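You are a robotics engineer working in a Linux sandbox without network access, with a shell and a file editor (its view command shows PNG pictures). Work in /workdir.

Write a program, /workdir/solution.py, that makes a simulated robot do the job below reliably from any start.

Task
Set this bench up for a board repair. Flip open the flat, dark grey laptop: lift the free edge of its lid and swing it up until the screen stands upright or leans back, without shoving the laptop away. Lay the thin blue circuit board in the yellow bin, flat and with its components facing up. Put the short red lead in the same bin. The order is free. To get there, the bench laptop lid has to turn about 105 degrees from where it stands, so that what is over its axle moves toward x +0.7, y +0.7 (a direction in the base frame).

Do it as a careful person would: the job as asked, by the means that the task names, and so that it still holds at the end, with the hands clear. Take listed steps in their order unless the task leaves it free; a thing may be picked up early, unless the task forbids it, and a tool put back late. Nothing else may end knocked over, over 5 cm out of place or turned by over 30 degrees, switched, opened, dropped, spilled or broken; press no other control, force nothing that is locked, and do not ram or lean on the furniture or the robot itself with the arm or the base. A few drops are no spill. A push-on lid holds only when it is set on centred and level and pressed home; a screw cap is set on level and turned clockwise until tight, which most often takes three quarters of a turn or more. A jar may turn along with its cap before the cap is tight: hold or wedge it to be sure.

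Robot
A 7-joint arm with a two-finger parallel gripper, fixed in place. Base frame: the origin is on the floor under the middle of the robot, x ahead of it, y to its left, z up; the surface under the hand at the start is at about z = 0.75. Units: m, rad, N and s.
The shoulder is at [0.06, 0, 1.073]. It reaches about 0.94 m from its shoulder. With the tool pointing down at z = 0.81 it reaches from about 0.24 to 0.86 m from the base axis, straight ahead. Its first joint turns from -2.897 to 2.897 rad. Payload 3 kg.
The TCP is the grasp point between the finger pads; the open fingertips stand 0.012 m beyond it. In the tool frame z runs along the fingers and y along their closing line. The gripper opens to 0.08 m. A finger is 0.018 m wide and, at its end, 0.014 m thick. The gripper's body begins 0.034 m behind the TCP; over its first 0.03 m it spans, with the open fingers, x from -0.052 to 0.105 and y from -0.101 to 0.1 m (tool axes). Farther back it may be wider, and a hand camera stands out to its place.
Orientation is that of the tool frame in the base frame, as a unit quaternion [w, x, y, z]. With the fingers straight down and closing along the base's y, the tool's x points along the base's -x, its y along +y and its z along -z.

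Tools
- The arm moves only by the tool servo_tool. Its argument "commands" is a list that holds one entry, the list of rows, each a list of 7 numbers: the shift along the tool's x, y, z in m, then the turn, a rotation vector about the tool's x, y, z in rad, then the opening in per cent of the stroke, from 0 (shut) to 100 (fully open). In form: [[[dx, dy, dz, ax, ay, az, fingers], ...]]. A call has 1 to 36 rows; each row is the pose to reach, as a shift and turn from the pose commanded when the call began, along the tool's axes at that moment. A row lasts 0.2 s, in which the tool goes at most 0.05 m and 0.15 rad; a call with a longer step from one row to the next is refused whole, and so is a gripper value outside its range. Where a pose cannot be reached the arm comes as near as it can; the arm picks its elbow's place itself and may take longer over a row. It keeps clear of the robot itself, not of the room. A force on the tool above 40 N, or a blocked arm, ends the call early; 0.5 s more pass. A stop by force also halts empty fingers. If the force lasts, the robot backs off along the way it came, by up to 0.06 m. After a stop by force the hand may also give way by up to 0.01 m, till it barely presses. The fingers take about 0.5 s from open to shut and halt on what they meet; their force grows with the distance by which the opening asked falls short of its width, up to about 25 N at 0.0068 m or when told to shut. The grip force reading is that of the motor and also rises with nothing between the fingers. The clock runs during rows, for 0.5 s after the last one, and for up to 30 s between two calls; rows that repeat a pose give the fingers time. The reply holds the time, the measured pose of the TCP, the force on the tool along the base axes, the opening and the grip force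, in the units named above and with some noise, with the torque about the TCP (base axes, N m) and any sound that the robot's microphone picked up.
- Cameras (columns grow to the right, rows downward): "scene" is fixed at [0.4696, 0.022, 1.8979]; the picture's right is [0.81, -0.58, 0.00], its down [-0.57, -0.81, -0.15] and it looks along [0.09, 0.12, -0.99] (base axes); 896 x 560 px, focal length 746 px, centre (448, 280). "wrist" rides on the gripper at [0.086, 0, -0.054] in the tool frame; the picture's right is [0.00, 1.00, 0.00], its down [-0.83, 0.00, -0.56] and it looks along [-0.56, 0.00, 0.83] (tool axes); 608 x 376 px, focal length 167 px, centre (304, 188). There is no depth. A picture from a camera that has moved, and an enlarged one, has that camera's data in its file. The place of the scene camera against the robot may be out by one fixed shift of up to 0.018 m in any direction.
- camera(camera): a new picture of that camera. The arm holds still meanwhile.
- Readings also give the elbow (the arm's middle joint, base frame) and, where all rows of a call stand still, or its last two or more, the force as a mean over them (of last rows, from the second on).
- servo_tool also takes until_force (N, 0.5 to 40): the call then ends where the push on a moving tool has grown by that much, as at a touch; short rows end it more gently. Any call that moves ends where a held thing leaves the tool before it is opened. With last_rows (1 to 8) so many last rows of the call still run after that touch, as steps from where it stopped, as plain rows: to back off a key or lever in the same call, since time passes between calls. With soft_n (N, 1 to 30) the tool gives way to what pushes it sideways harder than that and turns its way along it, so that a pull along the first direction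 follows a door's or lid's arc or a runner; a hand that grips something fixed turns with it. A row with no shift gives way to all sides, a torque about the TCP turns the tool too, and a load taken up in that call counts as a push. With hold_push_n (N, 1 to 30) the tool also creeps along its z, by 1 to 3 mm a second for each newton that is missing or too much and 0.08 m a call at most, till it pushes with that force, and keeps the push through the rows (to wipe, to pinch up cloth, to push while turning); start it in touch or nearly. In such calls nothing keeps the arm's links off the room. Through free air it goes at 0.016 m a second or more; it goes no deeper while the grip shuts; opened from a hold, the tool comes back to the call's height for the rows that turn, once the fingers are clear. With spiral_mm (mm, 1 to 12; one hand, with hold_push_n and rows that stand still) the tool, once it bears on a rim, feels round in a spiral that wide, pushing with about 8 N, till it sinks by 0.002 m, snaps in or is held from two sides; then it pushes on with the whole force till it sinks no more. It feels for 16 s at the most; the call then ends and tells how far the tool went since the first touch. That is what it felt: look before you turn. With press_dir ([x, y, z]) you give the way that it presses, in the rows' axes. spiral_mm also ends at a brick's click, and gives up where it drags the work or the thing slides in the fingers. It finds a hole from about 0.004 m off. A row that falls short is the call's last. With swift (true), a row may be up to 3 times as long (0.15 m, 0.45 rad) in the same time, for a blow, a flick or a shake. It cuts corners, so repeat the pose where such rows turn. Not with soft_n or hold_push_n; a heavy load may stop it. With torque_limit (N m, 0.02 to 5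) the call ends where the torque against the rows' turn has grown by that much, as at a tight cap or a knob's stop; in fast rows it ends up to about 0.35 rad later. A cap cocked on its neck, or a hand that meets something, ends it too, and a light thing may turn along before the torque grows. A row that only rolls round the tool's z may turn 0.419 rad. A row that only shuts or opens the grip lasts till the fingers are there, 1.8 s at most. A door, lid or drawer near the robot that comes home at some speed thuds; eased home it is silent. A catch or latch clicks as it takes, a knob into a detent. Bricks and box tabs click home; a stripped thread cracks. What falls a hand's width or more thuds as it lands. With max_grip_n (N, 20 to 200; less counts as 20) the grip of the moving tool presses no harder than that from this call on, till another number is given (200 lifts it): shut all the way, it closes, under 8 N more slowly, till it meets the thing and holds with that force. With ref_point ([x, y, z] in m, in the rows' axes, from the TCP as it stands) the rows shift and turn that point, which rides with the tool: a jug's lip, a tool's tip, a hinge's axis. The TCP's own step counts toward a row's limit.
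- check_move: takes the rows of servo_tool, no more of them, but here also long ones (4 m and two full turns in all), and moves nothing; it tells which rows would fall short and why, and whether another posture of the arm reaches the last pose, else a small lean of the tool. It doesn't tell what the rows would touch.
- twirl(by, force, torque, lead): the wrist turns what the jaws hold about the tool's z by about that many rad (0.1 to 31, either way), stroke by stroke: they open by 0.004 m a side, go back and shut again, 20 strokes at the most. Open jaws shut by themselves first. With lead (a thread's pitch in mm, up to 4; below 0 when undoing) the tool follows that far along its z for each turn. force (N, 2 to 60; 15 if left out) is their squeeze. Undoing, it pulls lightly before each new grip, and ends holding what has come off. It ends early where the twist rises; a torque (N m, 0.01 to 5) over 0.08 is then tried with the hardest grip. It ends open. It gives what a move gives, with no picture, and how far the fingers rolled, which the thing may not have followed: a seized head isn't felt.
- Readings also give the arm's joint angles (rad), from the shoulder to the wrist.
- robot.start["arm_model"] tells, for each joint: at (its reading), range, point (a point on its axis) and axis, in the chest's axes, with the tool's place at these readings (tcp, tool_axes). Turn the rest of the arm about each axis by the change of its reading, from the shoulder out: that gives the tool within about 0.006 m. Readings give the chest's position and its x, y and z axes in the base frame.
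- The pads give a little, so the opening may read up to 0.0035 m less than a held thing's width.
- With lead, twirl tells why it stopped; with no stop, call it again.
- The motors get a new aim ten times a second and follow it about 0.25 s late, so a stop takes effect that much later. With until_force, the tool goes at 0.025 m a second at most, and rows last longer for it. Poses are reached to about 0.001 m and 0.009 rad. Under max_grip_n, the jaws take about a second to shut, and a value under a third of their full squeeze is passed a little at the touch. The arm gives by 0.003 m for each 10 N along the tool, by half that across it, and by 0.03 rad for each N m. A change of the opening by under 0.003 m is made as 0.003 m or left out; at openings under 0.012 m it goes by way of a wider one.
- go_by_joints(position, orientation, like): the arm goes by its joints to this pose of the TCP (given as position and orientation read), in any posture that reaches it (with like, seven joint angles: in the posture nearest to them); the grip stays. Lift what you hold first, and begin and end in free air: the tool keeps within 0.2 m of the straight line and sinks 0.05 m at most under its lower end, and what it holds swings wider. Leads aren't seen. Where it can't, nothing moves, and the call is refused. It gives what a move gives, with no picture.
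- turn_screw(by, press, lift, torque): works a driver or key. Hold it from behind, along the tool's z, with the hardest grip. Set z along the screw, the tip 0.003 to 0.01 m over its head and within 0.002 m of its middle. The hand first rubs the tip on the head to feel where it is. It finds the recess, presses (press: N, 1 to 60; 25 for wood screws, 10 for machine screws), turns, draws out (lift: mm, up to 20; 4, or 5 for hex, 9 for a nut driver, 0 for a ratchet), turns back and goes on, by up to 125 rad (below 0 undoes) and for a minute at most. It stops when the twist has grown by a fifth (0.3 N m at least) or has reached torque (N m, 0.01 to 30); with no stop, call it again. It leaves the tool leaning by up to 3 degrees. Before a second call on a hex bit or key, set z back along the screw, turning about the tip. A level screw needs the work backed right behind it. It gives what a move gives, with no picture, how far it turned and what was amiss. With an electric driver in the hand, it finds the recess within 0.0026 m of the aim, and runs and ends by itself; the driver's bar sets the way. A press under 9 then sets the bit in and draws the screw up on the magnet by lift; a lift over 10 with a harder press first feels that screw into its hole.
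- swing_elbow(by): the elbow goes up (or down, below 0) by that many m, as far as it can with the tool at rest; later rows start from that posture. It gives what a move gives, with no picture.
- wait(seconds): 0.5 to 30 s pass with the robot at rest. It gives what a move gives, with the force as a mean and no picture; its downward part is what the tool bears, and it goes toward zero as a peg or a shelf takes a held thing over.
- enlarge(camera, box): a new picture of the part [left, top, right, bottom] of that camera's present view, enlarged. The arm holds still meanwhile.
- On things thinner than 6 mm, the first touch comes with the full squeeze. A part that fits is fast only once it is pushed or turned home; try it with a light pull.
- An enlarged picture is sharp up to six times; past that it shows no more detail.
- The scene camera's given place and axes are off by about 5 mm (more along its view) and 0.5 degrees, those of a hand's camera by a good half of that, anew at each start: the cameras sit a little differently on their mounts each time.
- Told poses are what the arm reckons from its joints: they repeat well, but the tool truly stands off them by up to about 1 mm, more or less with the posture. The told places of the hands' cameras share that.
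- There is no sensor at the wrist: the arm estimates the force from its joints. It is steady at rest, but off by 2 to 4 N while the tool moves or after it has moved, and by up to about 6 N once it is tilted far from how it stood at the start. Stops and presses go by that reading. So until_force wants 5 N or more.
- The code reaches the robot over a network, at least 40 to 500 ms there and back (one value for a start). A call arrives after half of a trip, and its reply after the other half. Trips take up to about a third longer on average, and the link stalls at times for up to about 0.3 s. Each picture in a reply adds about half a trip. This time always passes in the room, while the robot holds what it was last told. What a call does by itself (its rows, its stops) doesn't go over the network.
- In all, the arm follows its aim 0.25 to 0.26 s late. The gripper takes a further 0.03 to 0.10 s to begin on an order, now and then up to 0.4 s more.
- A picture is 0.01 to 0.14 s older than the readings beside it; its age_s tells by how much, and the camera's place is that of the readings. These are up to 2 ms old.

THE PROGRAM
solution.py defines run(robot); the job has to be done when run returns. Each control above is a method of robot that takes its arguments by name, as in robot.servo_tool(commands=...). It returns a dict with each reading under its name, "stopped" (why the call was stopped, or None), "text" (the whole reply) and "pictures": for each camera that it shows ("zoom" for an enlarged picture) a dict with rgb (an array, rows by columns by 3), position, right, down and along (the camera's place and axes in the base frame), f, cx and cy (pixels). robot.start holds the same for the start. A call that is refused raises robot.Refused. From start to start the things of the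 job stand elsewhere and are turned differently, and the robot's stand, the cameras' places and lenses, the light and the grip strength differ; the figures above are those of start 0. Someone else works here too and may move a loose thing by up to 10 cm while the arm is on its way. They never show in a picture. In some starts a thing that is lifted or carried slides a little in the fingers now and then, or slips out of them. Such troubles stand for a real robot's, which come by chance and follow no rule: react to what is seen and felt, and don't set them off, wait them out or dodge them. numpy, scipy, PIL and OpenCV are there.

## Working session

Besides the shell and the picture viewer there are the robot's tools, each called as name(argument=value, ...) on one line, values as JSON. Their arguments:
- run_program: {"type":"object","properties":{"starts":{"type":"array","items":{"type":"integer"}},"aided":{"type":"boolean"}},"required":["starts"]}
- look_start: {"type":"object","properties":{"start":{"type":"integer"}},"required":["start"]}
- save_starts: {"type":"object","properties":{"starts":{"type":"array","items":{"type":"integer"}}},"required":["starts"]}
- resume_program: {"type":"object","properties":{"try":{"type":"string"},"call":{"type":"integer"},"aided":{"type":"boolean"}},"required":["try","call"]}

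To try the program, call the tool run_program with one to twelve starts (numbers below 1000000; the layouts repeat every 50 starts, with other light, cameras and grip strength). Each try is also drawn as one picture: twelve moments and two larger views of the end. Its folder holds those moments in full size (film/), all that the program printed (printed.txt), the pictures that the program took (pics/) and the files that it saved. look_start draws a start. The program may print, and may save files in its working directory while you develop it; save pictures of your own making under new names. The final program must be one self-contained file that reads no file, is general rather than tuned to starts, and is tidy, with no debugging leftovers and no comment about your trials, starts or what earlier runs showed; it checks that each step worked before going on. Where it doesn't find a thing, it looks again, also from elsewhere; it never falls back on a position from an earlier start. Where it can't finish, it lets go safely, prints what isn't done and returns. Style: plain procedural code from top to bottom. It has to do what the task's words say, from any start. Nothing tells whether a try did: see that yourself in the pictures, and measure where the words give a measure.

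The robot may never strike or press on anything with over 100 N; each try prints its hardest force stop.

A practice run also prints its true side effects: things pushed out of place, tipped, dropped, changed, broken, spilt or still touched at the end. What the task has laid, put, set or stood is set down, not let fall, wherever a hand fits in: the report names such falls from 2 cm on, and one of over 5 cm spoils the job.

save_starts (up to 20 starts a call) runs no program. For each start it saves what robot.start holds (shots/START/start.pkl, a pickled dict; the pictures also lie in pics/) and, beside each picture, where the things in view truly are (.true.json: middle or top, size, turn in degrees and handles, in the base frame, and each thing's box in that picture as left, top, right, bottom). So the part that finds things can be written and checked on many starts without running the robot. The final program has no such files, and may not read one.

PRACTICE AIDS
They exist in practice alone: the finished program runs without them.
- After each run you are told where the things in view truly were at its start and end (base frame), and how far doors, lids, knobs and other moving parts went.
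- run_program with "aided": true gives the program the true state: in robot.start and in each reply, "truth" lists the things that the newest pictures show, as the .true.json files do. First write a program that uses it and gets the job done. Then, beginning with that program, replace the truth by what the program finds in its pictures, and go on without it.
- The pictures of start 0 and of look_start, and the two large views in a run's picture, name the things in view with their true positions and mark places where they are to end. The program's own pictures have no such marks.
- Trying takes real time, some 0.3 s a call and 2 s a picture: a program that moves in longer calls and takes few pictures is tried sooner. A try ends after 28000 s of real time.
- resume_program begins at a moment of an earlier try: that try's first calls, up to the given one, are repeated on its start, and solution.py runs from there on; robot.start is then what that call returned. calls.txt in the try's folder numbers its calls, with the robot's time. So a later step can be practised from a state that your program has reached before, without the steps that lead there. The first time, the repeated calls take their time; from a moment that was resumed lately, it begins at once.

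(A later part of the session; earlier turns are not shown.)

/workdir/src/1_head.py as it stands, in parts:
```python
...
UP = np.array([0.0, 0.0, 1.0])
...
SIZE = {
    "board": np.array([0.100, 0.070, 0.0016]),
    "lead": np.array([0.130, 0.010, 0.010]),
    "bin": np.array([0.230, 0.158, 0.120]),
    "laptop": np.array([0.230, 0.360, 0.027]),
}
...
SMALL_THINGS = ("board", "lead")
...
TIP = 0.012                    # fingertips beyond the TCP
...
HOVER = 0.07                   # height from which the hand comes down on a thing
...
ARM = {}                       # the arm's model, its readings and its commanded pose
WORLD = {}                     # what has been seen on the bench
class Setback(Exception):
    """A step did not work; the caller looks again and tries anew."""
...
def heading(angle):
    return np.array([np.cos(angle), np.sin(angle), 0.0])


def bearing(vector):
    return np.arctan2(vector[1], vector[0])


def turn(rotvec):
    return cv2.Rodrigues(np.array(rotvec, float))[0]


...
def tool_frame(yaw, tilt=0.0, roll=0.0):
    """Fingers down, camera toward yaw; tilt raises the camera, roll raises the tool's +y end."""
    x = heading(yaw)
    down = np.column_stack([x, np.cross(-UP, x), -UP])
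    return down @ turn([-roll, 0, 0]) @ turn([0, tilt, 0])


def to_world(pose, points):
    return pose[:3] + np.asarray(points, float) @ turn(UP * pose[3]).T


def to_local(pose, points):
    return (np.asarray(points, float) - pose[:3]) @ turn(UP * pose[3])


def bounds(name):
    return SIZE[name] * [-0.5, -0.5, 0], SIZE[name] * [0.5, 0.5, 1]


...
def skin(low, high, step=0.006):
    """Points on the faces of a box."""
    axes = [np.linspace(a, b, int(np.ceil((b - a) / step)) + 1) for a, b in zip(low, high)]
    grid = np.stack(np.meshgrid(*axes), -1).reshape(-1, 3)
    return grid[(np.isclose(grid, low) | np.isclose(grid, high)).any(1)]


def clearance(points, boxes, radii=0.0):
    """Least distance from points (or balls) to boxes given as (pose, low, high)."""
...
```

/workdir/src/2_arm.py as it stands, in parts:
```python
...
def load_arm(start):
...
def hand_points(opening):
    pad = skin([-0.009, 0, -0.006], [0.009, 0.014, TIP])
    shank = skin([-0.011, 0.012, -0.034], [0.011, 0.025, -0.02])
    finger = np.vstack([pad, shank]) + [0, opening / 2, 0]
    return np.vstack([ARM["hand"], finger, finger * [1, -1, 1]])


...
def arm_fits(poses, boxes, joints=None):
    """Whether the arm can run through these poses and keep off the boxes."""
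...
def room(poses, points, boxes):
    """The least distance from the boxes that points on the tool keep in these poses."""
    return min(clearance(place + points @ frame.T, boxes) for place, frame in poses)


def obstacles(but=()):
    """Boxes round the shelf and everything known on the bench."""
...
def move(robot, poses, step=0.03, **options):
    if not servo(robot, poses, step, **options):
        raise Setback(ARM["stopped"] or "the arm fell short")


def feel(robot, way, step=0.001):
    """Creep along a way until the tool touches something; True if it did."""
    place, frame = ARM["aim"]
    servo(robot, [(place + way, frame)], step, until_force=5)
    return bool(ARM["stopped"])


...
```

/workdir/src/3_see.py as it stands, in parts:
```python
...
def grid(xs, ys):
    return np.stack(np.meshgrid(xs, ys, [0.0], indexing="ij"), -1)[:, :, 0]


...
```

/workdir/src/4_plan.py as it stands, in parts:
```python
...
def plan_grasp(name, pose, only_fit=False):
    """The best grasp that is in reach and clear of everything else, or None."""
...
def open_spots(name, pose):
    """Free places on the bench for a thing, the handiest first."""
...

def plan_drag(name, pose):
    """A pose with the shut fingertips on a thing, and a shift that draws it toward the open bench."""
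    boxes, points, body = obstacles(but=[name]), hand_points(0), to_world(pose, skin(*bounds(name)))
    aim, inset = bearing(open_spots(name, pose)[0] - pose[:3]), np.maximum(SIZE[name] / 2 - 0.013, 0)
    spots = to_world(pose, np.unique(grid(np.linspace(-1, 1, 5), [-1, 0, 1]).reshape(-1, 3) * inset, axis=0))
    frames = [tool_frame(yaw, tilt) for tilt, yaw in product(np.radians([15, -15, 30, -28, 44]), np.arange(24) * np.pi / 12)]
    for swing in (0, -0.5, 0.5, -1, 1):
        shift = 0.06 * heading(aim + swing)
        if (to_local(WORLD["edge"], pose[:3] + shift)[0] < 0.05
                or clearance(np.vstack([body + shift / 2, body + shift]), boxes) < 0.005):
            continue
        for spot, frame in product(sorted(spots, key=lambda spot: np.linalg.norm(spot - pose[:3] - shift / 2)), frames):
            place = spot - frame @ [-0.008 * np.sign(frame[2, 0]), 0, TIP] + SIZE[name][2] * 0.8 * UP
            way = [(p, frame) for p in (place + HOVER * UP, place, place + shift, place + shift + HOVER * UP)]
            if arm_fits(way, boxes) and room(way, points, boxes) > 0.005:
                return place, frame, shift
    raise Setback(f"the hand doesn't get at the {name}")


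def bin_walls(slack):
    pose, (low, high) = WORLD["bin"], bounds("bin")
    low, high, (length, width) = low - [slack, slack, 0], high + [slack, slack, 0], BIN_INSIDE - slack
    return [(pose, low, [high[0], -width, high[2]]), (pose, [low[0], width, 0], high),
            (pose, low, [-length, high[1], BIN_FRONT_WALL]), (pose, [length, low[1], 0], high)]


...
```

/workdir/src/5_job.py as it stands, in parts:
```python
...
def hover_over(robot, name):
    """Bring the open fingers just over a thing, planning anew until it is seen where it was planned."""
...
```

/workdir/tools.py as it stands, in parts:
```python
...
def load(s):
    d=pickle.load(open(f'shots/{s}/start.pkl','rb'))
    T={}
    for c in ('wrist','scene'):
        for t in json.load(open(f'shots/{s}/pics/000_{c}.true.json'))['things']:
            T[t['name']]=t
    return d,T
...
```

```bash
cd /workdir && cat src/5_job.py src/9_dev.py
```

```text
# ---------------------------------------------------------------- looking round

def look_at(robot, target, height, tilt=0.0):
    """Take a picture from as nearly over a place as the arm and the shelf allow."""
    edge, boxes = WORLD["edge"], obstacles()
    points = np.vstack([hand_points(ARM["opening"]), ARM["load"]])
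    depth, side, _ = to_local(edge, target[:3])
    home, frame = to_local(edge, ARM["point"][0])[1], tool_frame(edge[3] + np.pi, tilt)
    places = [to_world(edge, [max(depth - back, 0.1 if holding() else 0), home + share * (side - home), height])
              for back, share in product((0.06, 0.1, 0.16, 0.3), np.linspace(1, 0, 11))]
    for place in sorted(places, key=lambda place: np.linalg.norm(place - target[:3])):
        if arm_fits([(place, frame)], boxes) and room([(place, frame)], points, boxes) > 0.025:
            travel(robot, place, frame)
            return look(robot)
    raise Setback("there is no place to look from")


def along_bench(*sides):
    """Places on the bench at these distances to the left of the bin."""
    middle = to_local(WORLD["edge"], WORLD["bin"][:3])[1]
    return [to_world(WORLD["edge"], [0.2, middle + side, 0]) for side in sides]


def survey(robot):
    """Find the bench's edge, the bin, the laptop and what else is in the way."""
    picture, shoulder = look(robot), ARM["point"][0]
    ahead, height = bearing(ARM["place"] - shoulder), ARM["place"][2]
    for swing in (0, -0.6, 0.6, -1.2, 1.2, None):
        if locate(picture, "bin", ARM["place"], 0.9):
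            find_edge(picture, WORLD["bin"])
        if "edge" in WORLD:
            break
        if swing is None:
            raise Setback("the bench with the yellow bin is not in sight")
        place = np.r_[(shoulder + 0.42 * heading(ahead + swing))[:2], height]
        travel(robot, place, tool_frame(ahead + swing + np.pi))
        picture = look(robot)
    picture = look_at(robot, along_bench(0)[0], 0.3)
    locate(picture, "bin", WORLD["bin"], 0.15)
    find_edge(picture, WORLD["bin"])
    for name in ("laptop", *SMALL_THINGS):
        locate(picture, name, WORLD["bin"], 0.6)
    find_clutter(picture)
    return True


def find(robot, name):
    """Look for a small thing where it was last, then in the bin and along the bench."""
    last = [WORLD.pop(name)] if name in WORLD else []
    for target in last + [WORLD["bin"], *along_bench(-0.25, 0, -0.5, 0.3, 0.6)]:
        picture = look_at(robot, target, 0.22)
        if abs(to_local(WORLD["bin"], ARM["place"])[1]) < 0.2:
            locate(picture, "bin", WORLD["bin"], 0.12)
        if locate(picture, name, target, 0.35):
            return
    raise Setback(f"the {name} is not in sight")


# ---------------------------------------------------------------- the board and the lead

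def gap_between(pose, other):
    """How far the ends of a small thing lie from each other in two poses."""
    return np.linalg.norm(pose[:2] - other[:2]) + 0.05 * abs(np.sin(pose[3] - other[3]))


def holding():
    return ARM["held"] is not None and ARM["opening"] > ARM["held"]["width"] - 0.0045


def let_go(robot, opening):
    ARM.update(held=None, load=np.zeros((0, 3)))
    set_grip(robot, opening)


def hover_over(robot, name):
    """Bring the open fingers just over a thing, planning anew until it is seen where it was planned."""
    for tolerance in (0.002, 0.002, 0.003, 0.004, 0.004):
        planned = WORLD[name]
        grasp = plan_grasp(name, planned)
        if grasp is None:
            raise Setback(f"the hand doesn't get at the {name}")
        place, frame = grasp["place"], grasp["frame"]
        set_grip(robot, grasp["opening"])
        travel(robot, place + HOVER * UP, frame)
        if not locate(look(robot), name, planned, 0.12):
            break
        if gap_between(planned, WORLD[name]) < tolerance:
            move(robot, [(place + 0.02 * UP, frame)], 0.02)
            pose, share = settle(look(robot), name, planned, 0.004)
            if share > 0.45 and gap_between(planned, pose) < 0.005:
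                return grasp
            WORLD["missed"].append((name, grasp["number"]))
            break
    raise Setback(f"the {name} is not where it was seen")


def pick_up(robot, name):
    grasp = hover_over(robot, name)
    place, frame = grasp["place"], grasp["frame"]
    if grasp["on_bench"]:
        move(robot, [(place + 0.005 * UP, frame)], 0.005, until_force=8)
        feel(robot, -0.009 * UP)
        place = ARM["aim"][0] + (-0.0003 if name == "board" else 0.0005) * UP
    move(robot, [(place, frame)], 0.005)
    set_grip(robot, 0)
    if abs(ARM["opening"] - grasp["width"]) > 0.0045:
        WORLD["missed"].append((name, grasp["number"]))
        let_go(robot, grasp["opening"])
        raise Setback(f"the fingers missed the {name}")
    ARM.update(held=grasp, load=grasp["load"])
    move(robot, [(grasp["place"] + HOVER * UP, frame)], 0.012)
    check_hold(look(robot))


def check_hold(picture):
    """See how the held thing droops in the fingers, and whether it has slid too far to go into the bin."""
    held = ARM["held"]
    if not holding():
        raise Setback(f"the {held['name']} slipped out")
    pinch = np.array([0, 0, TIP - SIZE[held["name"]][2] / 2])

    def shifted(points, slide, droop):
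        return pinch + (points - pinch - [slide, 0, 0]) @ turn([0, droop, 0]).T

    def solids_of(change):
        return [ARM["place"] + shifted(part, *change) @ ARM["frame"].T for part in held["parts"]]

    if held["fit"]:
        picture = dict(picture, **colours(picture["rgb"]))
        (slide, droop), share = fit_outline(picture, COLOUR[held["name"]], solids_of, np.zeros(2), [0.006, 0.15])
        held["fit"] = share > 0.5 and abs(slide) < 0.006 and abs(droop) < 0.3
        if held["fit"]:
            ARM["load"] = np.vstack([held["load"], shifted(held["load"], 0, droop)])


def lay_on_bench(robot):
    """Put the held thing down in the open, to take it better."""
    held = ARM["held"]
    place, frame, rest = plan_rest(held)
    travel(robot, place + HOVER * UP, frame)
    move(robot, [(place + 0.005 * UP, frame)], 0.015)
    feel(robot, -0.006 * UP)
    let_go(robot, held["opening"])
    WORLD[held["name"]] = rest
    move(robot, [(place + HOVER * UP, frame)], 0.02)


def lay_in_bin(robot):
    """Carry the held thing over the bin's low wall and release it at the floor; False if it isn't held for that."""
    held, opening = ARM["held"], min(STROKE, ARM["opening"] + 0.01)
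    way = held["fit"] and plan_set_down(opening)
    if way:
        travel(robot, *way[0])
        picture = look(robot)
        check_hold(picture)
        pose, share = settle(picture, "bin", WORLD["bin"], 0.006)
        if share > 0.2 and gap_between(pose, WORLD["bin"]) < 0.01:
            WORLD["bin"] = pose
        elif not locate(look_at(robot, along_bench(0)[0], 0.22), "bin", WORLD["bin"], 0.15):
            raise Setback("the bin is not in sight")
        way = held["fit"] and plan_set_down(opening)
    if not way:
        return False
    before, above, low = way
    travel(robot, *before)
    move(robot, [above], 0.02)
    if not servo(robot, [low], 0.005, until_force=7) and np.linalg.norm(ARM["place"] - low[0]) > 0.008:
        raise Setback(ARM["stopped"] or "the arm fell short in the bin")
    let_go(robot, opening)
    del WORLD[held["name"]]
    move(robot, [above], 0.015)
    move(robot, [before])
    return True


def stow(robot, name):
    """One round of work on the board or the lead; True once it is seen lying in the bin."""
    if not holding():
        let_go(robot, STROKE)
        find(robot, name)
        if in_bin(WORLD[name]):
            return True
        pick_up(robot, name)
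    if not lay_in_bin(robot):
        lay_on_bench(robot)
    return False


def free_hand(robot):
    if holding():
        lay_on_bench(robot)
    return True


# ---------------------------------------------------------------- the laptop

def measure_laptop(robot):
    """Note the laptop's pose and its lid's angle, which shows best from in front of a corner."""
    for target in along_bench(0.3, 0.6, -0.3):
        if "laptop" not in WORLD:
            locate(look_at(robot, target, 0.3), "laptop", target, 0.4)
    if "laptop" not in WORLD:
        raise Setback("the laptop is not in sight")
    for side in (-0.22, 0.22, -0.1):
        picture = look_at(robot, to_world(WORLD["laptop"], [-0.055, side, 0]), 0.3, -0.15)
        if fit_laptop(picture) or locate(picture, "laptop", WORLD["laptop"], 0.15) and fit_laptop(picture):
            return
    raise Setback("the laptop's lid can't be made out")


def unhook(robot, stance):
    """Take the finger off the lid and out to the side, wherever the lid has got to."""
    laptop, (place, frame) = WORLD["laptop"], ARM["aim"]
    arm = to_local(laptop, place + frame @ [0, stance[0] * STROKE / 2, TIP]) - lid_point(0, 0)
    WORLD["lid"] = np.arctan2(arm[2], -arm[0])
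    off = turn(UP * laptop[3]) @ turn([0, WORLD["lid"], 0]) @ [0, 0, -np.clip(0.02 * WORLD["lid"], 0, 0.015)]
    out = stance[0] * heading(laptop[3] + np.pi / 2)
    away = 0.05 * (UP if WORLD["lid"] < 0.8 else -heading(laptop[3]))
    move(robot, [(place + shift, frame) for shift in (off, off + 0.035 * out, off + 0.04 * out + away)], 0.02)


def pry_lid(robot, stance):
    """Wedge a fingertip into the crack under the lid and lift the lid a little."""
    WORLD["pries"] += 1
    below = HINGE_HEIGHT - 0.001 - LID_GAP_HEIGHT
    place, frame = hook_pose(stance, 0, -0.008, below)
    travel(robot, place + 0.06 * UP, frame)
    pose, share = settle(look(robot), "laptop", WORLD["laptop"], 0.01)
    if share < 0.6 or gap_between(pose, WORLD["laptop"]) > 0.02:
        raise Setback("the laptop is not where it was seen")
    WORLD["laptop"] = pose
    (place, frame), inward = hook_pose(stance, 0, -0.008, below), -stance[0] * heading(pose[3] + np.pi / 2)
    move(robot, [(place + 0.04 * UP, frame), (place - 0.005 * UP, frame)], 0.015)
    feel(robot, -0.009 * UP)
    error = np.clip(ARM["place"][2] - place[2] + 0.0095, -0.002, 0.002) + (0.001, 0, -0.001)[WORLD["pries"] % 3]
    move(robot, [(place + error * UP, frame)] * 2)
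    if feel(robot, 0.016 * inward, 0.0006):
        offset = ARM["aim"][0] + 0.0008 * inward - place
        way = [hook_pose(stance, angle, -0.008, below) for angle in np.radians([0, 0.3, 0.8, 1.6, 3, 4.5, 6, 7.5, 9, 10])]
        servo(robot, [(p + offset, f) for p, f in way])
    unhook(robot, stance)


def swing_lid(robot, stance):
    """Put a finger well under the raised lid and swing the lid up and back."""
    start = WORLD["lid"]
    overlap = np.clip((HOOK_RADIUS * start - 0.006) / 2, 0.002, 0.013)
    goal = LID_GOAL if overlap > 0.007 else np.radians(14)
    travel(robot, *hook_pose(stance, start, -0.045, -0.005))
    move(robot, [hook_pose(stance, start, -0.01, 0.004 + overlap)], 0.02)
    if servo(robot, [hook_pose(stance, start, overlap, 0.004)], 0.004, until_force=7):
        angles = np.linspace(start, goal, int((goal - start) / 0.045) + 2)
        servo(robot, [hook_pose(stance, angle, overlap) for angle in angles])
    unhook(robot, stance)


def open_laptop(robot):
    """One round of work on the lid; True once it is seen to lean back."""
    set_grip(robot, STROKE)
    measure_laptop(robot)
    if WORLD["lid"] > LID_GOAL - np.radians(7):
        return True
    stance = plan_stance(WORLD["lid"])
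    if WORLD["lid"] < LID_SHUT:
        pry_lid(robot, stance)
    else:
        swing_lid(robot, stance)
    return False


# ---------------------------------------------------------------- the job

def back_off(robot):
    """After a setback, rise clear of whatever the hand is near."""
    if ARM["held"] is not None and not holding():
        WORLD[ARM["held"]["name"]] = np.r_[ARM["place"][:2], BENCH, 0]
        ARM.update(held=None, load=np.zeros((0, 3)))
    rise = BENCH + (0.15 if in_bin(ARM["place"]) else 0.09) - ARM["place"][2]
    if rise > 0:
        servo(robot, [(ARM["aim"][0] + rise * UP, ARM["aim"][1])], 0.015)


def persist(robot, rounds, step, *arguments):
    """Repeat a step until it reports that its result stands."""
    for _ in range(rounds):
        try:
            if step(robot, *arguments):
                return True
        except (Setback, robot.Refused) as trouble:
            print(f"Setback: {trouble}")
            back_off(robot)
    return False


def work(robot):
    """Go through the three parts of the job; returns those that are not seen to be done."""
    parts = {"lay the board in the bin": (stow, "board"), "put the lead in the bin": (stow, "lead"),
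             "open the laptop": (open_laptop,)}
    undone = list(parts)
    if "clutter" in WORLD or persist(robot, 3, survey):
        for part, step in parts.items():
            if persist(robot, 10, *step):
                undone.remove(part)
            elif not persist(robot, 3, free_hand):
                break
    return undone


def run(robot):
    WORLD.clear()
    WORLD.update(missed=[], pries=0, lid=0.0)
    load_arm(robot.start)
    calibrate(robot.start["pictures"]["wrist"])
    work(robot)
    undone = work(robot)           # the second pass sees that it all still holds, and mends what doesn't
    if holding():
        feel(robot, (BENCH - ARM["place"][2]) * UP, 0.004)
        let_go(robot, ARM["held"]["opening"])
        back_off(robot)
    print("Not done: " + ", ".join(undone) + "." if undone else "The bench is set up.")


# ---- development logging
import pickle, time
_run = run
np.set_printoptions(precision=4, suppress=True, linewidth=200)
class _Spy:
    def __init__(s, robot): s.r = robot; s.start = robot.start; s.Refused = robot.Refused; s.log = [('start', {}, robot.start)]; s.f = open('trace.txt', 'w')
    def __getattr__(s, n):
        def call(**kw):
            try: r = getattr(s.r, n)(**kw)
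            except s.Refused as e:
                _say('REFUSED', n, e, ARM['joints'], kw.get('like')); raise
            s.log.append((n, kw, r))
            import inspect
            who = '<'.join(f.function for f in inspect.stack(0)[1:5])
            line = f"{len(s.log)-1} {n} {who} cpu={time.process_time():.0f}"
            if 'position' in r: line += f" t={r['time_s']} p={r['position']} F={r['contact_force']} op={r['opening']} q={np.round(r['joint angles'],2).tolist()}"
            if 'like' in kw: line += f" dq={np.abs(np.array(kw['like'])-r['joint angles']).max():.2f} dp={np.linalg.norm(np.array(kw['position'])-r['position']):.4f}"
            line += ''.join(f" [{k}: {v}]" for k, v in r.items() if v and (k == 'stopped' or 'reach' in k or 'sound' in k or 'hear' in k))
            print(line, file=s.f, flush=True)
            if n in ('camera', 'enlarge'): s.truth = r.get('truth')
            return r
        return call
def run(robot):
    global SPY
    SPY = spy = _Spy(robot); spy.truth = robot.start.get('truth')
    try: _run(spy)
    finally:
        for _, _, r in spy.log:
            for p in r['pictures'].values():
                if 'rgb' in p: p['png'] = cv2.imencode('.png', p.pop('rgb'))[1]
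        pickle.dump(spy.log, open('log.pkl', 'wb'))

_NAMES={'motor driver board':'board','red spliced lead':'lead','yellow parts bin 901':'bin','bench laptop lid':'laptop'}
def _T():
    W={}
    for t in SPY.truth or []:
        n=_NAMES.get(t['name'])
        if n in('board','lead'): W[n]=np.r_[t['centre'][:2],t['foot_top_z'][0],np.radians(t['yaw'])]; W[n+'_raw']=t
        if n=='bin': W[n]=np.r_[t['top'][:2],BENCH,np.radians(t['yaw']+90)]
        if n=='laptop':
            a=bearing(t['axis'])-np.pi/2; W[n]=np.r_[(np.array(t['pivot'])-0.115*heading(a))[:2],BENCH,a]; W['lid']=np.radians(t['now'])
    return W
def _say(*a): print('   #',*a,file=SPY.f,flush=True)
def _err(n,a):
    b=_T().get(n)
    if b is None: return 'pose %s'%a
    l=to_local(b,a[:3]); return 'err %.1f %.1f %.1f'%(l[0]*1000,l[1]*1000,(np.degrees(a[3]-b[3])+90)%180-90)
def _wrap(name,show):
    f=globals()[name]
    def g(*a,**k):
        del _fits[:]; t=time.process_time(); r=f(*a,**k); s=show(r,*a,**k)
        if s: _say(name,s,'(%.1fs)'%(time.process_time()-t))
        return r
    globals()[name]=g
_fits=[]; _fo=fit_outline
def fit_outline(*a):
    r=_fo(*a); _fits.append(r); return r
_se=settle
def settle(p,n,pose,doubt):
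    import sys
    r=_se(p,n,pose,doubt)
    if sys._getframe(1).f_code.co_name!='locate': _say('settle',n,_err(n,r[0]),'share %.2f gap %.1f'%(r[1],1000*gap_between(pose,r[0])))
    return r
_wrap('locate',lambda r,p,n,*a: f"{n} {r} {_err(n,WORLD[n]) if r else ''} share {max([f[1] for f in _fits],default=0):.2f} z={ARM['place'][2]-BENCH:.2f}")
_wrap('fit_laptop',lambda r,*a: f"{r} {_err('laptop',WORLD['laptop'])} lid {np.degrees(WORLD.get('lid',np.nan)):.1f}/{np.degrees(_T().get('lid',np.nan)):.1f} shares {[(round(np.degrees(f[0][3])),round(float(f[1]),2)) for f in _fits]} at {WORLD['laptop']}")
def _hold(r,p):
    t=_T().get(ARM['held']['name']+'_raw'); b=max(_fits,key=lambda fit: fit[1] - 2 * abs(fit[0][0]) - 0.1 * abs(fit[0][1]),default=None)
    return f"ok {ARM['held']['fit']} fit {b} load centre {ARM['held']['load'].mean(0)} true {t and (t['centre']-ARM['place'])@ARM['frame']} tilt {t and t['tilt']}"
_wrap('check_hold',_hold)
_wrap('plan_grasp',lambda r,n,p,only_fit=False: not only_fit and f"{n} {r and {k:r[k] for k in ('place','opening','fit')}} {r and r['frame'][:,2]}")
_wrap('plan_set_down',lambda r,*a: f"{r and to_local(WORLD['bin'],r[2][0])} {r and r[2][1][:,2]@turn(UP*WORLD['bin'][3])}")
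_wrap('plan_stance',lambda r,*a: f"{r[0]} {np.degrees(r[1:])}")
_wrap('calibrate',lambda r,*a: f"{ARM['lens_shift']} {max(f[1] for f in _fits):.2f}")
_wrap('find_clutter',lambda r,*a: f"edge {WORLD['edge']} {[(l[:2],h[:2]) for _,l,h in WORLD['clutter']]}")
_bo=back_off
def back_off(robot):
    import sys
    _say('SETBACK',sys.exc_info()[1]); _bo(robot)
```

```bash
cd /workdir && cat t12.py; cat t11.py; cat vt.py; cat tools.py; cat tr.sh; ls; ls runs 2>/dev/null | tail -20
```

```text
from vt import *
import sys
Ws=pickle.load(open('worlds.pkl','rb')); rng=np.random.default_rng(1); name=sys.argv[1]; bad=0; tot=0; tmax=0
for s,W in Ws.items():
    d,T=load(s); load_arm(d)
    for k in range(10):
        WORLD.clear(); WORLD.update(W,missed=[])
        while True:
            pose=W[name]+(k>0)*np.r_[rng.uniform(0.03,0.1)*heading(rng.uniform(0,7)),rng.uniform(0,7)]
            pts=to_world(pose,skin(*bounds(name)))
            if k==0 or clearance(pts,obstacles(but=[name]))>0.008 and to_local(W['edge'],pts)[:,0].min()>-0.005: break
        WORLD[name]=pose; t=time.time(); g=plan_grasp(name,pose); tot+=1; tmax=max(tmax,time.time()-t)
        if g is None:
            bad+=1; r=pose[:3]-ARM['point'][0]; t=time.time()
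            try: plan_drag(name,pose); o='drag'
            except Setback: o='NONE'
            print(s,k,o,'%.1fs'%(time.time()-t),'edge',to_local(W['edge'],pose[:3])[:2].round(3),'reach %.3f near %.3f rel %.0f'%(np.linalg.norm(r[:2]),np.linalg.norm((pts-ARM['point'][0])[:,:2],axis=1).min(),np.degrees(pose[3]-bearing(r))%360),'bin %.3f'%clearance(pts,[(W['bin'],*bounds('bin'))]))
print(name,bad,tot,tmax)
from vt import *
Ws=pickle.load(open('worlds.pkl','rb'))
def put(p,f,op):
    ARM.update(place=p,frame=f,joints=posture(p,f),opening=op)
def route(p,f):
    t=time.time()
    try: r=plan_route(posture(p,f))
    except Setback: return 'NOROUTE'
    return 'z %s dq7 %.1f %.1fs'%([round(float(forward(q)[0][2]-BENCH),2) for q in r],r[-1][6]-ARM['joints'][6],time.time()-t)
for s,W in Ws.items():
    d,T=load(s); load_arm(d); WORLD.clear(); WORLD.update(W,missed=[]); out=[]
    for n in SMALL_THINGS:
        ARM.update(held=None); g=plan_grasp(n,WORLD[n]); o=n
        if not g['fit']:
            ARM.update(held=g,load=g['load']); put(g['place']+HOVER*UP,g['frame'],g['width'])
            p,f,rest=plan_rest(g); o+=' rest '+route(p+HOVER*UP,f); WORLD[n]=rest; ARM['held']=None; put(p,f,0); g=plan_grasp(n,rest)
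        ARM.update(held=g,load=g['load']); put(g['place']+HOVER*UP,g['frame'],g['width']); t=time.time(); way=plan_set_down(min(STROKE,g['width']+0.009)); o+=' set %.1fs '%(time.time()-t)+route(*way[0])
        p,f=way[2]; c=p+f@g['load'].mean(0); WORLD[n]=np.r_[c[:2],BENCH+BIN_FLOOR,bearing(f[:,0])]; out.append(o+' h %.3f'%(c[2]-BENCH))
    print(s,' | '.join(out))
# offline helpers for vision tests
from tools import *
import time
src=''.join(open(f'src/{n}').read() for n in ('1_head.py','2_arm.py','3_see.py','4_plan.py'))
exec(src)
NAMES={'motor driver board':'board','red spliced lead':'lead','yellow parts bin 901':'bin','bench laptop lid':'laptop'}
def tposes(T):
    W={}
    for t in (T.values() if isinstance(T,dict) else T or []):
        n=NAMES.get(t['name'])
        if n in('board','lead'): W[n]=np.r_[t['centre'][:2],t['foot_top_z'][0],np.radians(t['yaw'])]
        if n=='bin': W[n]=np.r_[t['top'][:2],BENCH,np.radians(t['yaw']+90)]
        if n=='laptop':
            a=bearing(t['axis'])-np.pi/2; W[n]=np.r_[(np.array(t['pivot'])-0.115*heading(a))[:2],BENCH,a]; W['lid']=np.radians(t['now'])
    return W
def draw(pic,solids,k=1,im=None,col=(255,0,255)):
    if im is None: im=cv2.resize(np.ascontiguousarray(pic['rgb']),None,fx=k,fy=k,interpolation=cv2.INTER_CUBIC)
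    for s in solids: cv2.polylines(im,[cv2.convexHull((project(pic,s)*k*16-8).astype(np.int32))],True,col,1,cv2.LINE_AA,4)
    return im
def replay(run):
    """yield (idx, kind, raw picture, truth poses) with ARM set as at that time"""
    L=rlog(run); load_arm(L[0][2]); WORLD.clear()
    for i,(n,kw,r) in enumerate(L):
        if 'position' in r: note(r)
        for k,p in r['pictures'].items():
            if k!='scene' and kw.get('camera')!='scene': yield i,k,p,tposes(r.get('truth'))
import pickle, json, numpy as np, cv2
def load(s):
    d=pickle.load(open(f'shots/{s}/start.pkl','rb'))
    T={}
    for c in ('wrist','scene'):
        for t in json.load(open(f'shots/{s}/pics/000_{c}.true.json'))['things']:
            T[t['name']]=t
    return d,T
def sheet(ims,cols,path,scale=1.0,labels=None):
    out=[]
    for i,im in enumerate(ims):
        im=cv2.resize(np.ascontiguousarray(im),None,fx=scale,fy=scale,interpolation=cv2.INTER_AREA)
        if labels: cv2.putText(im,str(labels[i]),(5,20),0,0.7,(255,0,255),2)
        out.append(im)
    h=max(o.shape[0] for o in out); w=max(o.shape[1] for o in out)
    rows=(len(out)+cols-1)//cols
    S=np.zeros((rows*h,cols*w,3),np.uint8)
    for i,o in enumerate(out):
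        S[(i//cols)*h:(i//cols)*h+o.shape[0],(i%cols)*w:(i%cols)*w+o.shape[1]]=o
    cv2.imwrite(path,S[:,:,::-1])
def proj(pic,P):
    d=np.array(P,float)-pic['position']; z=d@pic['along']
    return np.stack([pic['cx']+pic['f']*(d@pic['right'])/z, pic['cy']+pic['f']*(d@pic['down'])/z],-1)
def ray(pic,x,y):
    d=np.array(pic['along'])+(x-pic['cx'])/pic['f']*np.array(pic['right'])+(y-pic['cy'])/pic['f']*np.array(pic['down']); return d/np.linalg.norm(d)
def onz(pic,x,y,z):
    d=ray(pic,x,y); return pic['position']+d*(z-pic['position'][2])/d[2]
def tri(obs):
    A=np.zeros((3,3));b=np.zeros(3)
    for pic,x,y in obs:
        d=ray(pic,x,y);M=np.eye(3)-np.outer(d,d);A+=M;b+=M@pic['position']
    P=np.linalg.solve(A,b)
    return P,[np.round(proj(pic,P)-[x,y],1) for pic,x,y in obs]
def crop(im,box,k):
    x0,y0,x1,y1=box; o=cv2.resize(np.ascontiguousarray(im[y0:y1,x0:x1]),None,fx=k,fy=k,interpolation=cv2.INTER_CUBIC)
    st=20
    for x in range(-(-x0//st)*st,x1,st):
        cv2.line(o,(int((x-x0)*k),0),(int((x-x0)*k),8),(255,0,0),1); cv2.putText(o,str(x),(int((x-x0)*k)-10,20),0,0.35,(255,0,0),1)
        for y in range(-(-y0//st)*st,y1,st): cv2.circle(o,(int((x-x0)*k),int((y-y0)*k)),1,(255,0,0),-1)
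    for y in range(-(-y0//st)*st,y1,st): cv2.putText(o,str(y),(2,int((y-y0)*k)+4),0,0.35,(255,0,0),1)
    return o
np.set_printoptions(precision=4,suppress=True,linewidth=160)
def ortho(pic,o,e1,e2,r1,r2,res):
    a=np.arange(r1[0],r1[1],res); b=np.arange(r2[0],r2[1],res)
    P=o+a[:,None,None]*e1+b[None,:,None]*e2
    xy=proj(pic,P).astype(np.float32)-0.5
    xy[((P-pic['position'])@pic['along'])<0.01]=-10
    return cv2.remap(pic['rgb'],xy[...,0],xy[...,1],cv2.INTER_LINEAR)
def lapframe(T):
    lid=T['bench laptop lid']; c=np.array(lid['centre']); u=np.array(lid['pivot'])-c; u[2]=0
    a=round(np.arctan2(u[1],u[0])/(np.pi/4))*np.pi/4; u=np.array([np.cos(a),np.sin(a),0]); c[2]=0.75
    return c,u,np.array([-u[1],u[0],0])
def rpic(path):
    p={k:(np.array(v) if isinstance(v,list) else v) for k,v in json.load(open(path[:-4]+'.json')).items()}; p['rgb']=np.ascontiguousarray(cv2.imread(path)[:,:,::-1]); return p
def rlog(run):
    L=pickle.load(open(f'runs/{run}/log.pkl','rb'))
    for n,kw,r in L:
        for p in r['pictures'].values():
            if 'png' in p: p['rgb']=cv2.imdecode(p.pop('png'),1)
    return L
def pics(run):
    return [(i,list(r['pictures'].values())[-1],r.get('truth')) for i,(n,kw,r) in enumerate(rlog(run)) if r['pictures']]
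#!/bin/bash
# compact trace: tr.sh run from to
sed -e 's/ q=\[[^]]*\]//' -e 's/servo_tool servo</s </' -e 's/go_by_joints travel/g /' -e 's/the force on the tool changed by as much.*/FORCE]/' -e 's/ dq=0.0[0-9] dp=0.00[01][0-9]//' -e 's/array//g' -e 's/np.float64//g' -e 's/ cpu=[0-9]*//' -e 's/<persist//' -e 's/<run//g' runs/$1/trace.txt | awk -v a=${2:-0} -v b=${3:-9999} '$1 ~ /^[0-9]+$/ {n=$1} n>=a && n<=b' | cut -c1-230
__pycache__
body.py
kin.py
lib0.py
mk.sh
mkworlds.py
pics
runs
shots
solution.py
src
start0
t1.py
t10.py
t11.py
t12.py
t2.py
t3.py
t4.py
t5.py
t6.py
t7.py
t8.py
t9.py
tools.py
tr.sh
vt.py
worlds.pkl
005_start19
006_start19
007_start19
008_start2
008_start6
008_start7
009_start0
009_start1
009_start2
010_start0
010_start2
010_start7
011_start0
011_start1
011_start2
011_start3
011_start4
011_start5
011_start6
011_start7
```

View /workdir/start0/pics/000_scene.png

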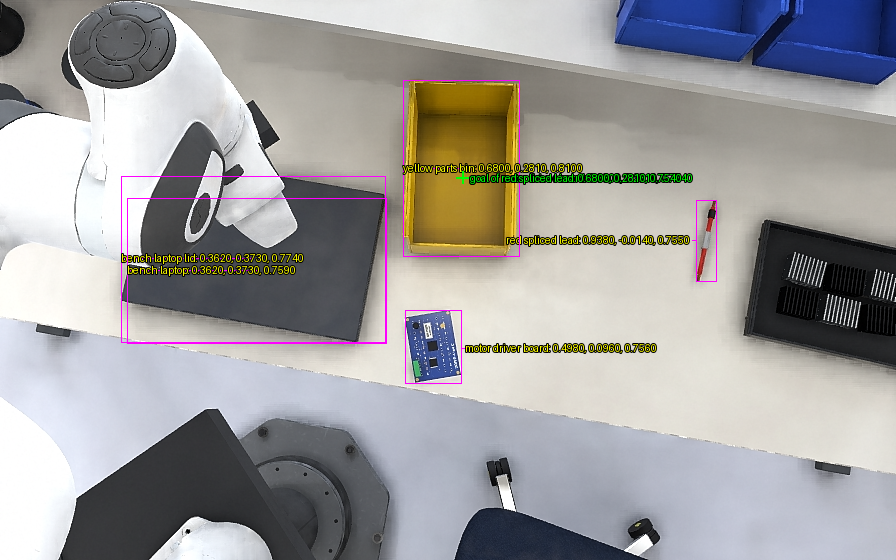

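```bash
cd /workdir && (time python3 t12.py lead) 2>&1 | tail -40; python3 - <<'E'
from vt import *
Ws=pickle.load(open('worlds.pkl','rb'))
for s,W in Ws.items():
    d,T=load(s); load_arm(d)
    sh=ARM['point'][0]
    print(s,'sh',to_local(W['edge'],sh).round(3),'bin',(to_local(W['edge'],W['bin'][:3])-[0,to_local(W['edge'],sh)[1],0])[:2].round(3), *[ (n,(to_local(W['edge'],W[n][:3])-[0,to_local(W['edge'],sh)[1],0])[:2].round(3), round(float(np.linalg.norm((W[n][:3]-sh)[:2])),3)) for n in SMALL_THINGS])
print(ARM['range'])
E
```

```text
0 3 NONE 1.8s edge [ 0.299 -0.422] reach 0.896 near 0.881 rel 79 bin 0.304
0 7 drag 0.1s edge [ 0.353 -0.375] reach 0.900 near 0.873 rel 248 bin 0.271
0 8 NONE 1.1s edge [ 0.372 -0.389] reach 0.924 near 0.900 rel 109 bin 0.254
2 1 NONE 1.7s edge [ 0.344 -0.352] reach 0.908 near 0.885 rel 108 bin 0.206
2 2 NONE 2.1s edge [ 0.329 -0.359] reach 0.901 near 0.888 rel 260 bin 0.231
2 8 NONE 0.8s edge [ 0.42 -0.3 ] reach 0.934 near 0.882 rel 220 bin 0.213
3 2 NONE 0.7s edge [ 0.425 -0.313] reach 0.940 near 0.883 rel 328 bin 0.175
3 5 NONE 0.4s edge [ 0.481 -0.174] reach 0.922 near 0.881 rel 55 bin 0.086
3 6 NONE 0.6s edge [ 0.432 -0.281] reach 0.929 near 0.887 rel 127 bin 0.143
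3 8 NONE 0.3s edge [ 0.522 -0.208] reach 0.972 near 0.940 rel 297 bin 0.084
3 9 drag 0.1s edge [ 0.416 -0.176] reach 0.863 near 0.853 rel 96 bin 0.042
4 6 drag 0.1s edge [ 0.253 -0.259] reach 0.886 near 0.881 rel 91 bin 0.117
4 7 drag 0.3s edge [ 0.233 -0.296] reach 0.893 near 0.878 rel 101 bin 0.145
4 8 NONE 1.0s edge [ 0.317 -0.177] reach 0.893 near 0.848 rel 311 bin 0.029
6 1 NONE 1.3s edge [ 0.342 -0.148] reach 0.828 near 0.764 rel 163 bin 0.012
6 5 NONE 1.2s edge [ 0.387 -0.264] reach 0.931 near 0.893 rel 123 bin 0.125
11 1 NONE 1.5s edge [ 0.297 -0.206] reach 0.918 near 0.896 rel 107 bin 0.064
11 2 NONE 1.6s edge [ 0.325 -0.215] reach 0.944 near 0.903 rel 306 bin 0.068
11 5 NONE 1.8s edge [ 0.318 -0.251] reach 0.965 near 0.900 rel 5 bin 0.114
11 7 NONE 1.2s edge [ 0.278 -0.178] reach 0.886 near 0.845 rel 125 bin 0.026
11 8 drag 0.2s edge [ 0.237 -0.124] reach 0.818 near 0.752 rel 354 bin 0.012
15 0 drag 0.3s edge [ 0.304 -0.167] reach 0.837 near 0.772 rel 9 bin 0.038
15 3 NONE 1.1s edge [ 0.36  -0.166] reach 0.880 near 0.826 rel 217 bin 0.074
15 4 NONE 1.2s edge [ 0.362 -0.231] reach 0.922 near 0.871 rel 42 bin 0.142
15 5 NONE 1.0s edge [ 0.336 -0.121] reach 0.834 near 0.789 rel 49 bin 0.028
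15 6 NONE 1.6s edge [ 0.313 -0.227] reach 0.882 near 0.862 rel 106 bin 0.086
15 9 NONE 1.4s edge [ 0.315 -0.207] reach 0.871 near 0.817 rel 322 bin 0.058
16 7 NONE 0.9s edge [ 0.344 -0.145] reach 0.875 near 0.844 rel 244 bin 0.035
16 8 drag 0.3s edge [ 0.282 -0.113] reach 0.805 near 0.751 rel 36 bin 0.018
16 9 NONE 1.4s edge [ 0.349 -0.203] reach 0.911 near 0.881 rel 295 bin 0.061
lead 30 200 2.1117348670959473

real	1m48.806s
user	1m48.821s
sys	0m0.083s
0 sh [-0.305  0.239  0.323] bin [ 0.332 -0.239] ('board', array([ 0.072, -0.241]), 0.448) ('lead', array([ 0.306, -0.63 ]), 0.878)
1 sh [-0.309  0.267  0.323] bin [ 0.328 -0.267] ('board', array([ 0.154, -0.524]), 0.699) ('lead', array([ 0.096, -0.74 ]), 0.843)
2 sh [-0.337  0.248  0.323] bin [ 0.388 -0.248] ('board', array([ 0.054, -0.374]), 0.541) ('lead', array([ 0.355, -0.52 ]), 0.865)
3 sh [-0.358  0.207  0.323] bin [ 0.368 -0.207] ('board', array([ 0.074, -0.338]), 0.548) ('lead', array([ 0.433, -0.423]), 0.896)
4 sh [-0.449  0.28   0.323] bin [ 0.332 -0.28 ] ('board', array([ 0.084, -0.29 ]), 0.607) ('lead', array([ 0.221, -0.484]), 0.827)
5 sh [-0.353  0.188  0.323] bin [ 0.336 -0.188] ('board', array([ 0.073, -0.265]), 0.501) ('lead', array([ 0.225, -0.441]), 0.727)
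6 sh [-0.355  0.298  0.323] bin [ 0.332 -0.298] ('board', array([ 0.124, -0.246]), 0.539) ('lead', array([ 0.309, -0.519]), 0.843)
7 sh [-0.346  0.163  0.323] bin [ 0.284 -0.163] ('board', array([ 0.053, -0.337]), 0.522) ('lead', array([ 0.117, -0.477]), 0.665)
8 sh [-0.338  0.407  0.323] bin [ 0.336 -0.407] ('board', array([ 0.186, -0.668]), 0.849) ('lead', array([ 0.039, -0.653]), 0.754)
9 sh [-0.306  0.114  0.323] bin [ 0.332 -0.114] ('board', array([ 0.044, -0.163]), 0.386) ('lead', array([ 0.172, -0.165]), 0.506)
10 sh [-0.358  0.206  0.323] bin [ 0.3   -0.206] ('board', array([ 0.088, -0.313]), 0.545) ('lead', array([ 0.117, -0.485]), 0.679)
11 sh [-0.353  0.442  0.323] bin [ 0.336 -0.442] ('board', array([ 0.052, -0.414]), 0.58) ('lead', array([ 0.249, -0.632]), 0.873)
12 sh [-0.306  0.205  0.323] bin [ 0.332 -0.205] ('board', array([ 0.267, -0.408]), 0.704) ('lead', array([ 0.184, -0.421]), 0.646)
13 sh [-0.406  0.124  0.323] bin [ 0.332 -0.124] ('board', array([ 0.048, -0.221]), 0.505) ('lead', array([ 0.089, -0.353]), 0.608)
14 sh [-0.362  0.259  0.323] bin [ 0.324 -0.259] ('board', array([ 0.121, -0.325]), 0.582) ('lead', array([ 0.059, -0.629]), 0.757)
15 sh [-0.345  0.36   0.323] bin [ 0.34 -0.36] ('board', array([ 0.059, -0.374]), 0.551) ('lead', array([ 0.304, -0.528]), 0.837)
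16 sh [-0.406  0.305  0.323] bin [ 0.332 -0.305] ('board', array([ 0.063, -0.379]), 0.603) ('lead', array([ 0.256, -0.473]), 0.814)
17 sh [-0.4    0.123  0.323] bin [ 0.336 -0.123] ('board', array([ 0.07, -0.22]), 0.519) ('lead', array([ 0.131, -0.332]), 0.626)
18 sh [-0.345  0.263  0.323] bin [ 0.284 -0.263] ('board', array([ 0.086, -0.228]), 0.488) ('lead', array([ 0.069, -0.677]), 0.794)
19 sh [-0.382  0.186  0.323] bin [ 0.336 -0.186] ('board', array([ 0.131, -0.257]), 0.574) ('lead', array([ 0.215, -0.568]), 0.824)
[[-2.8623  2.8623]
 [-1.7279  1.7279]
 [-2.8623  2.8623]
 [ 0.1047  3.0369]
 [-2.8623  2.8623]
 [-0.576   3.1241]
 [-3.6477  2.0769]]
```

```bash
cd /workdir && python3 - <<'E'
import re
p='src/4_plan.py'; s=open(p).read()
a=s.index('def plan_drag'); b=s.index('def bin_walls')
s=s[:a]+'''def plan_drag(name, pose):
    """A pose with the shut fingertips on a thing, and a shift that draws it toward the open bench."""
    boxes, points, body = obstacles(but=[name]), hand_points(0), to_world(pose, skin(*bounds(name)))
    aim, inset = bearing(open_spots(name, pose)[0] - pose[:3]), np.maximum(SIZE[name] / 2 - 0.015, 0)
    spots = to_world(pose, np.unique(grid(np.linspace(-1, 1, 5), [-1, 0, 1]).reshape(-1, 3) * inset, axis=0))
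    outward = bearing(pose[:3] - ARM["point"][0])
    frames = [turn(lean * heading(outward + way - np.pi / 2)) @ tool_frame(outward + yaw) for lean, way, yaw
              in product(np.radians([5, 17, 30, 44]), (0, 0.6, -0.6), np.linspace(-np.pi, np.pi, 16, endpoint=False))]
    frames = [frame for frame in frames if (ARM["hand"] @ frame[2]).min() > (points @ frame[2]).min() + 0.008]
    for swing in (0, -0.5, 0.5, -1, 1):
        shift = 0.06 * heading(aim + swing)
        if (to_local(WORLD["edge"], pose[:3] + shift)[0] < 0.05
                or clearance(np.vstack([body + shift / 2, body + shift]), boxes) < 0.005):
            continue
        for spot, frame in product(sorted(spots, key=lambda spot: np.linalg.norm(spot - pose[:3] - shift / 2)), frames):
            tips = skin([-0.009, -0.01, TIP], [0.009, 0.01, TIP], 0.002) @ frame.T
            place = spot + 0.8 * SIZE[name][2] * UP - tips[tips[:, 2] < tips[:, 2].min() + 0.002].mean(0)
            way = [(p, frame) for p in (place, place + HOVER * UP, place + shift, place + shift + HOVER * UP)]
            if arm_fits(way, boxes) and room(way, points, boxes) > 0.005:
                return dict(name=name, number=None, place=place, frame=frame, opening=0, shift=shift)
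    raise Setback(f"the hand doesn't get at the {name}")


'''+s[b:]
open(p,'w').write(s)

p='src/5_job.py'; s=open(p).read()
s=s.replace('''        grasp = plan_grasp(name, planned)
        if grasp is None:
            raise Setback(f"the hand doesn't get at the {name}")
        place, frame''','''        grasp = plan_grasp(name, planned) or plan_drag(name, planned)
        place, frame''')
s=s.replace('"""Bring the open fingers just over a thing','"""Bring the fingers just over a thing')
s=s.replace('''def pick_up(robot, name):
    grasp = hover_over(robot, name)
    place, frame = grasp["place"], grasp["frame"]
''','''def drag(robot, touch):
    """Draw a thing that the fingers can't close on into the open, under the fingertips."""
    place, frame, shift = touch["place"], touch["frame"], touch["shift"]
    if feel(robot, place - 0.004 * UP - ARM["aim"][0]):
        pressed = ARM["aim"][0] - 0.001 * UP
        move(robot, [(pressed, frame), (pressed + shift, frame)], 0.004)
        WORLD[touch["name"]] += np.r_[shift, 0]
    move(robot, [(ARM["aim"][0] + HOVER * UP, frame)], 0.015)


def pick_up(robot, grasp):
    name, place, frame = grasp["name"], grasp["place"], grasp["frame"]
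''')
s=s.replace('''        pick_up(robot, name)
''','''        grasp = hover_over(robot, name)
        if "shift" in grasp:
            drag(robot, grasp)
            return False
        pick_up(robot, grasp)
''')
open(p,'w').write(s)
E
(time python3 t12.py lead) 2>&1 | tail -40
```

```text
0 3 NONE 2.7s edge [ 0.299 -0.422] reach 0.896 near 0.881 rel 79 bin 0.304
0 7 NONE 2.9s edge [ 0.353 -0.375] reach 0.900 near 0.873 rel 248 bin 0.271
0 8 NONE 1.9s edge [ 0.372 -0.389] reach 0.924 near 0.900 rel 109 bin 0.254
2 1 NONE 3.2s edge [ 0.344 -0.352] reach 0.908 near 0.885 rel 108 bin 0.206
2 2 NONE 3.0s edge [ 0.329 -0.359] reach 0.901 near 0.888 rel 260 bin 0.231
2 8 NONE 1.1s edge [ 0.42 -0.3 ] reach 0.934 near 0.882 rel 220 bin 0.213
3 2 NONE 0.9s edge [ 0.425 -0.313] reach 0.940 near 0.883 rel 328 bin 0.175
3 5 NONE 0.6s edge [ 0.481 -0.174] reach 0.922 near 0.881 rel 55 bin 0.086
3 6 NONE 0.8s edge [ 0.432 -0.281] reach 0.929 near 0.887 rel 127 bin 0.143
3 8 NONE 0.5s edge [ 0.522 -0.208] reach 0.972 near 0.940 rel 297 bin 0.084
3 9 drag 0.1s edge [ 0.416 -0.176] reach 0.863 near 0.853 rel 96 bin 0.042
4 6 NONE 3.2s edge [ 0.253 -0.259] reach 0.886 near 0.881 rel 91 bin 0.117
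4 7 drag 3.0s edge [ 0.233 -0.296] reach 0.893 near 0.878 rel 101 bin 0.145
4 8 NONE 1.6s edge [ 0.317 -0.177] reach 0.893 near 0.848 rel 311 bin 0.029
6 1 drag 0.4s edge [ 0.342 -0.148] reach 0.828 near 0.764 rel 163 bin 0.012
6 5 NONE 1.6s edge [ 0.387 -0.264] reach 0.931 near 0.893 rel 123 bin 0.125
11 1 NONE 2.4s edge [ 0.297 -0.206] reach 0.918 near 0.896 rel 107 bin 0.064
11 2 NONE 3.0s edge [ 0.325 -0.215] reach 0.944 near 0.903 rel 306 bin 0.068
11 5 NONE 3.3s edge [ 0.318 -0.251] reach 0.965 near 0.900 rel 5 bin 0.114
11 7 NONE 1.7s edge [ 0.278 -0.178] reach 0.886 near 0.845 rel 125 bin 0.026
11 8 NONE 4.7s edge [ 0.237 -0.124] reach 0.818 near 0.752 rel 354 bin 0.012
15 0 drag 0.1s edge [ 0.304 -0.167] reach 0.837 near 0.772 rel 9 bin 0.038
15 3 drag 0.2s edge [ 0.36  -0.166] reach 0.880 near 0.826 rel 217 bin 0.074
15 4 NONE 2.5s edge [ 0.362 -0.231] reach 0.922 near 0.871 rel 42 bin 0.142
15 5 NONE 1.9s edge [ 0.336 -0.121] reach 0.834 near 0.789 rel 49 bin 0.028
15 6 NONE 3.4s edge [ 0.313 -0.227] reach 0.882 near 0.862 rel 106 bin 0.086
15 9 drag 1.6s edge [ 0.315 -0.207] reach 0.871 near 0.817 rel 322 bin 0.058
16 7 NONE 2.1s edge [ 0.344 -0.145] reach 0.875 near 0.844 rel 244 bin 0.035
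16 8 NONE 1.1s edge [ 0.282 -0.113] reach 0.805 near 0.751 rel 36 bin 0.018
16 9 NONE 3.2s edge [ 0.349 -0.203] reach 0.911 near 0.881 rel 295 bin 0.061
lead 30 200 1.7188777923583984

real	2m13.159s
user	2m13.281s
sys	0m0.056s
```

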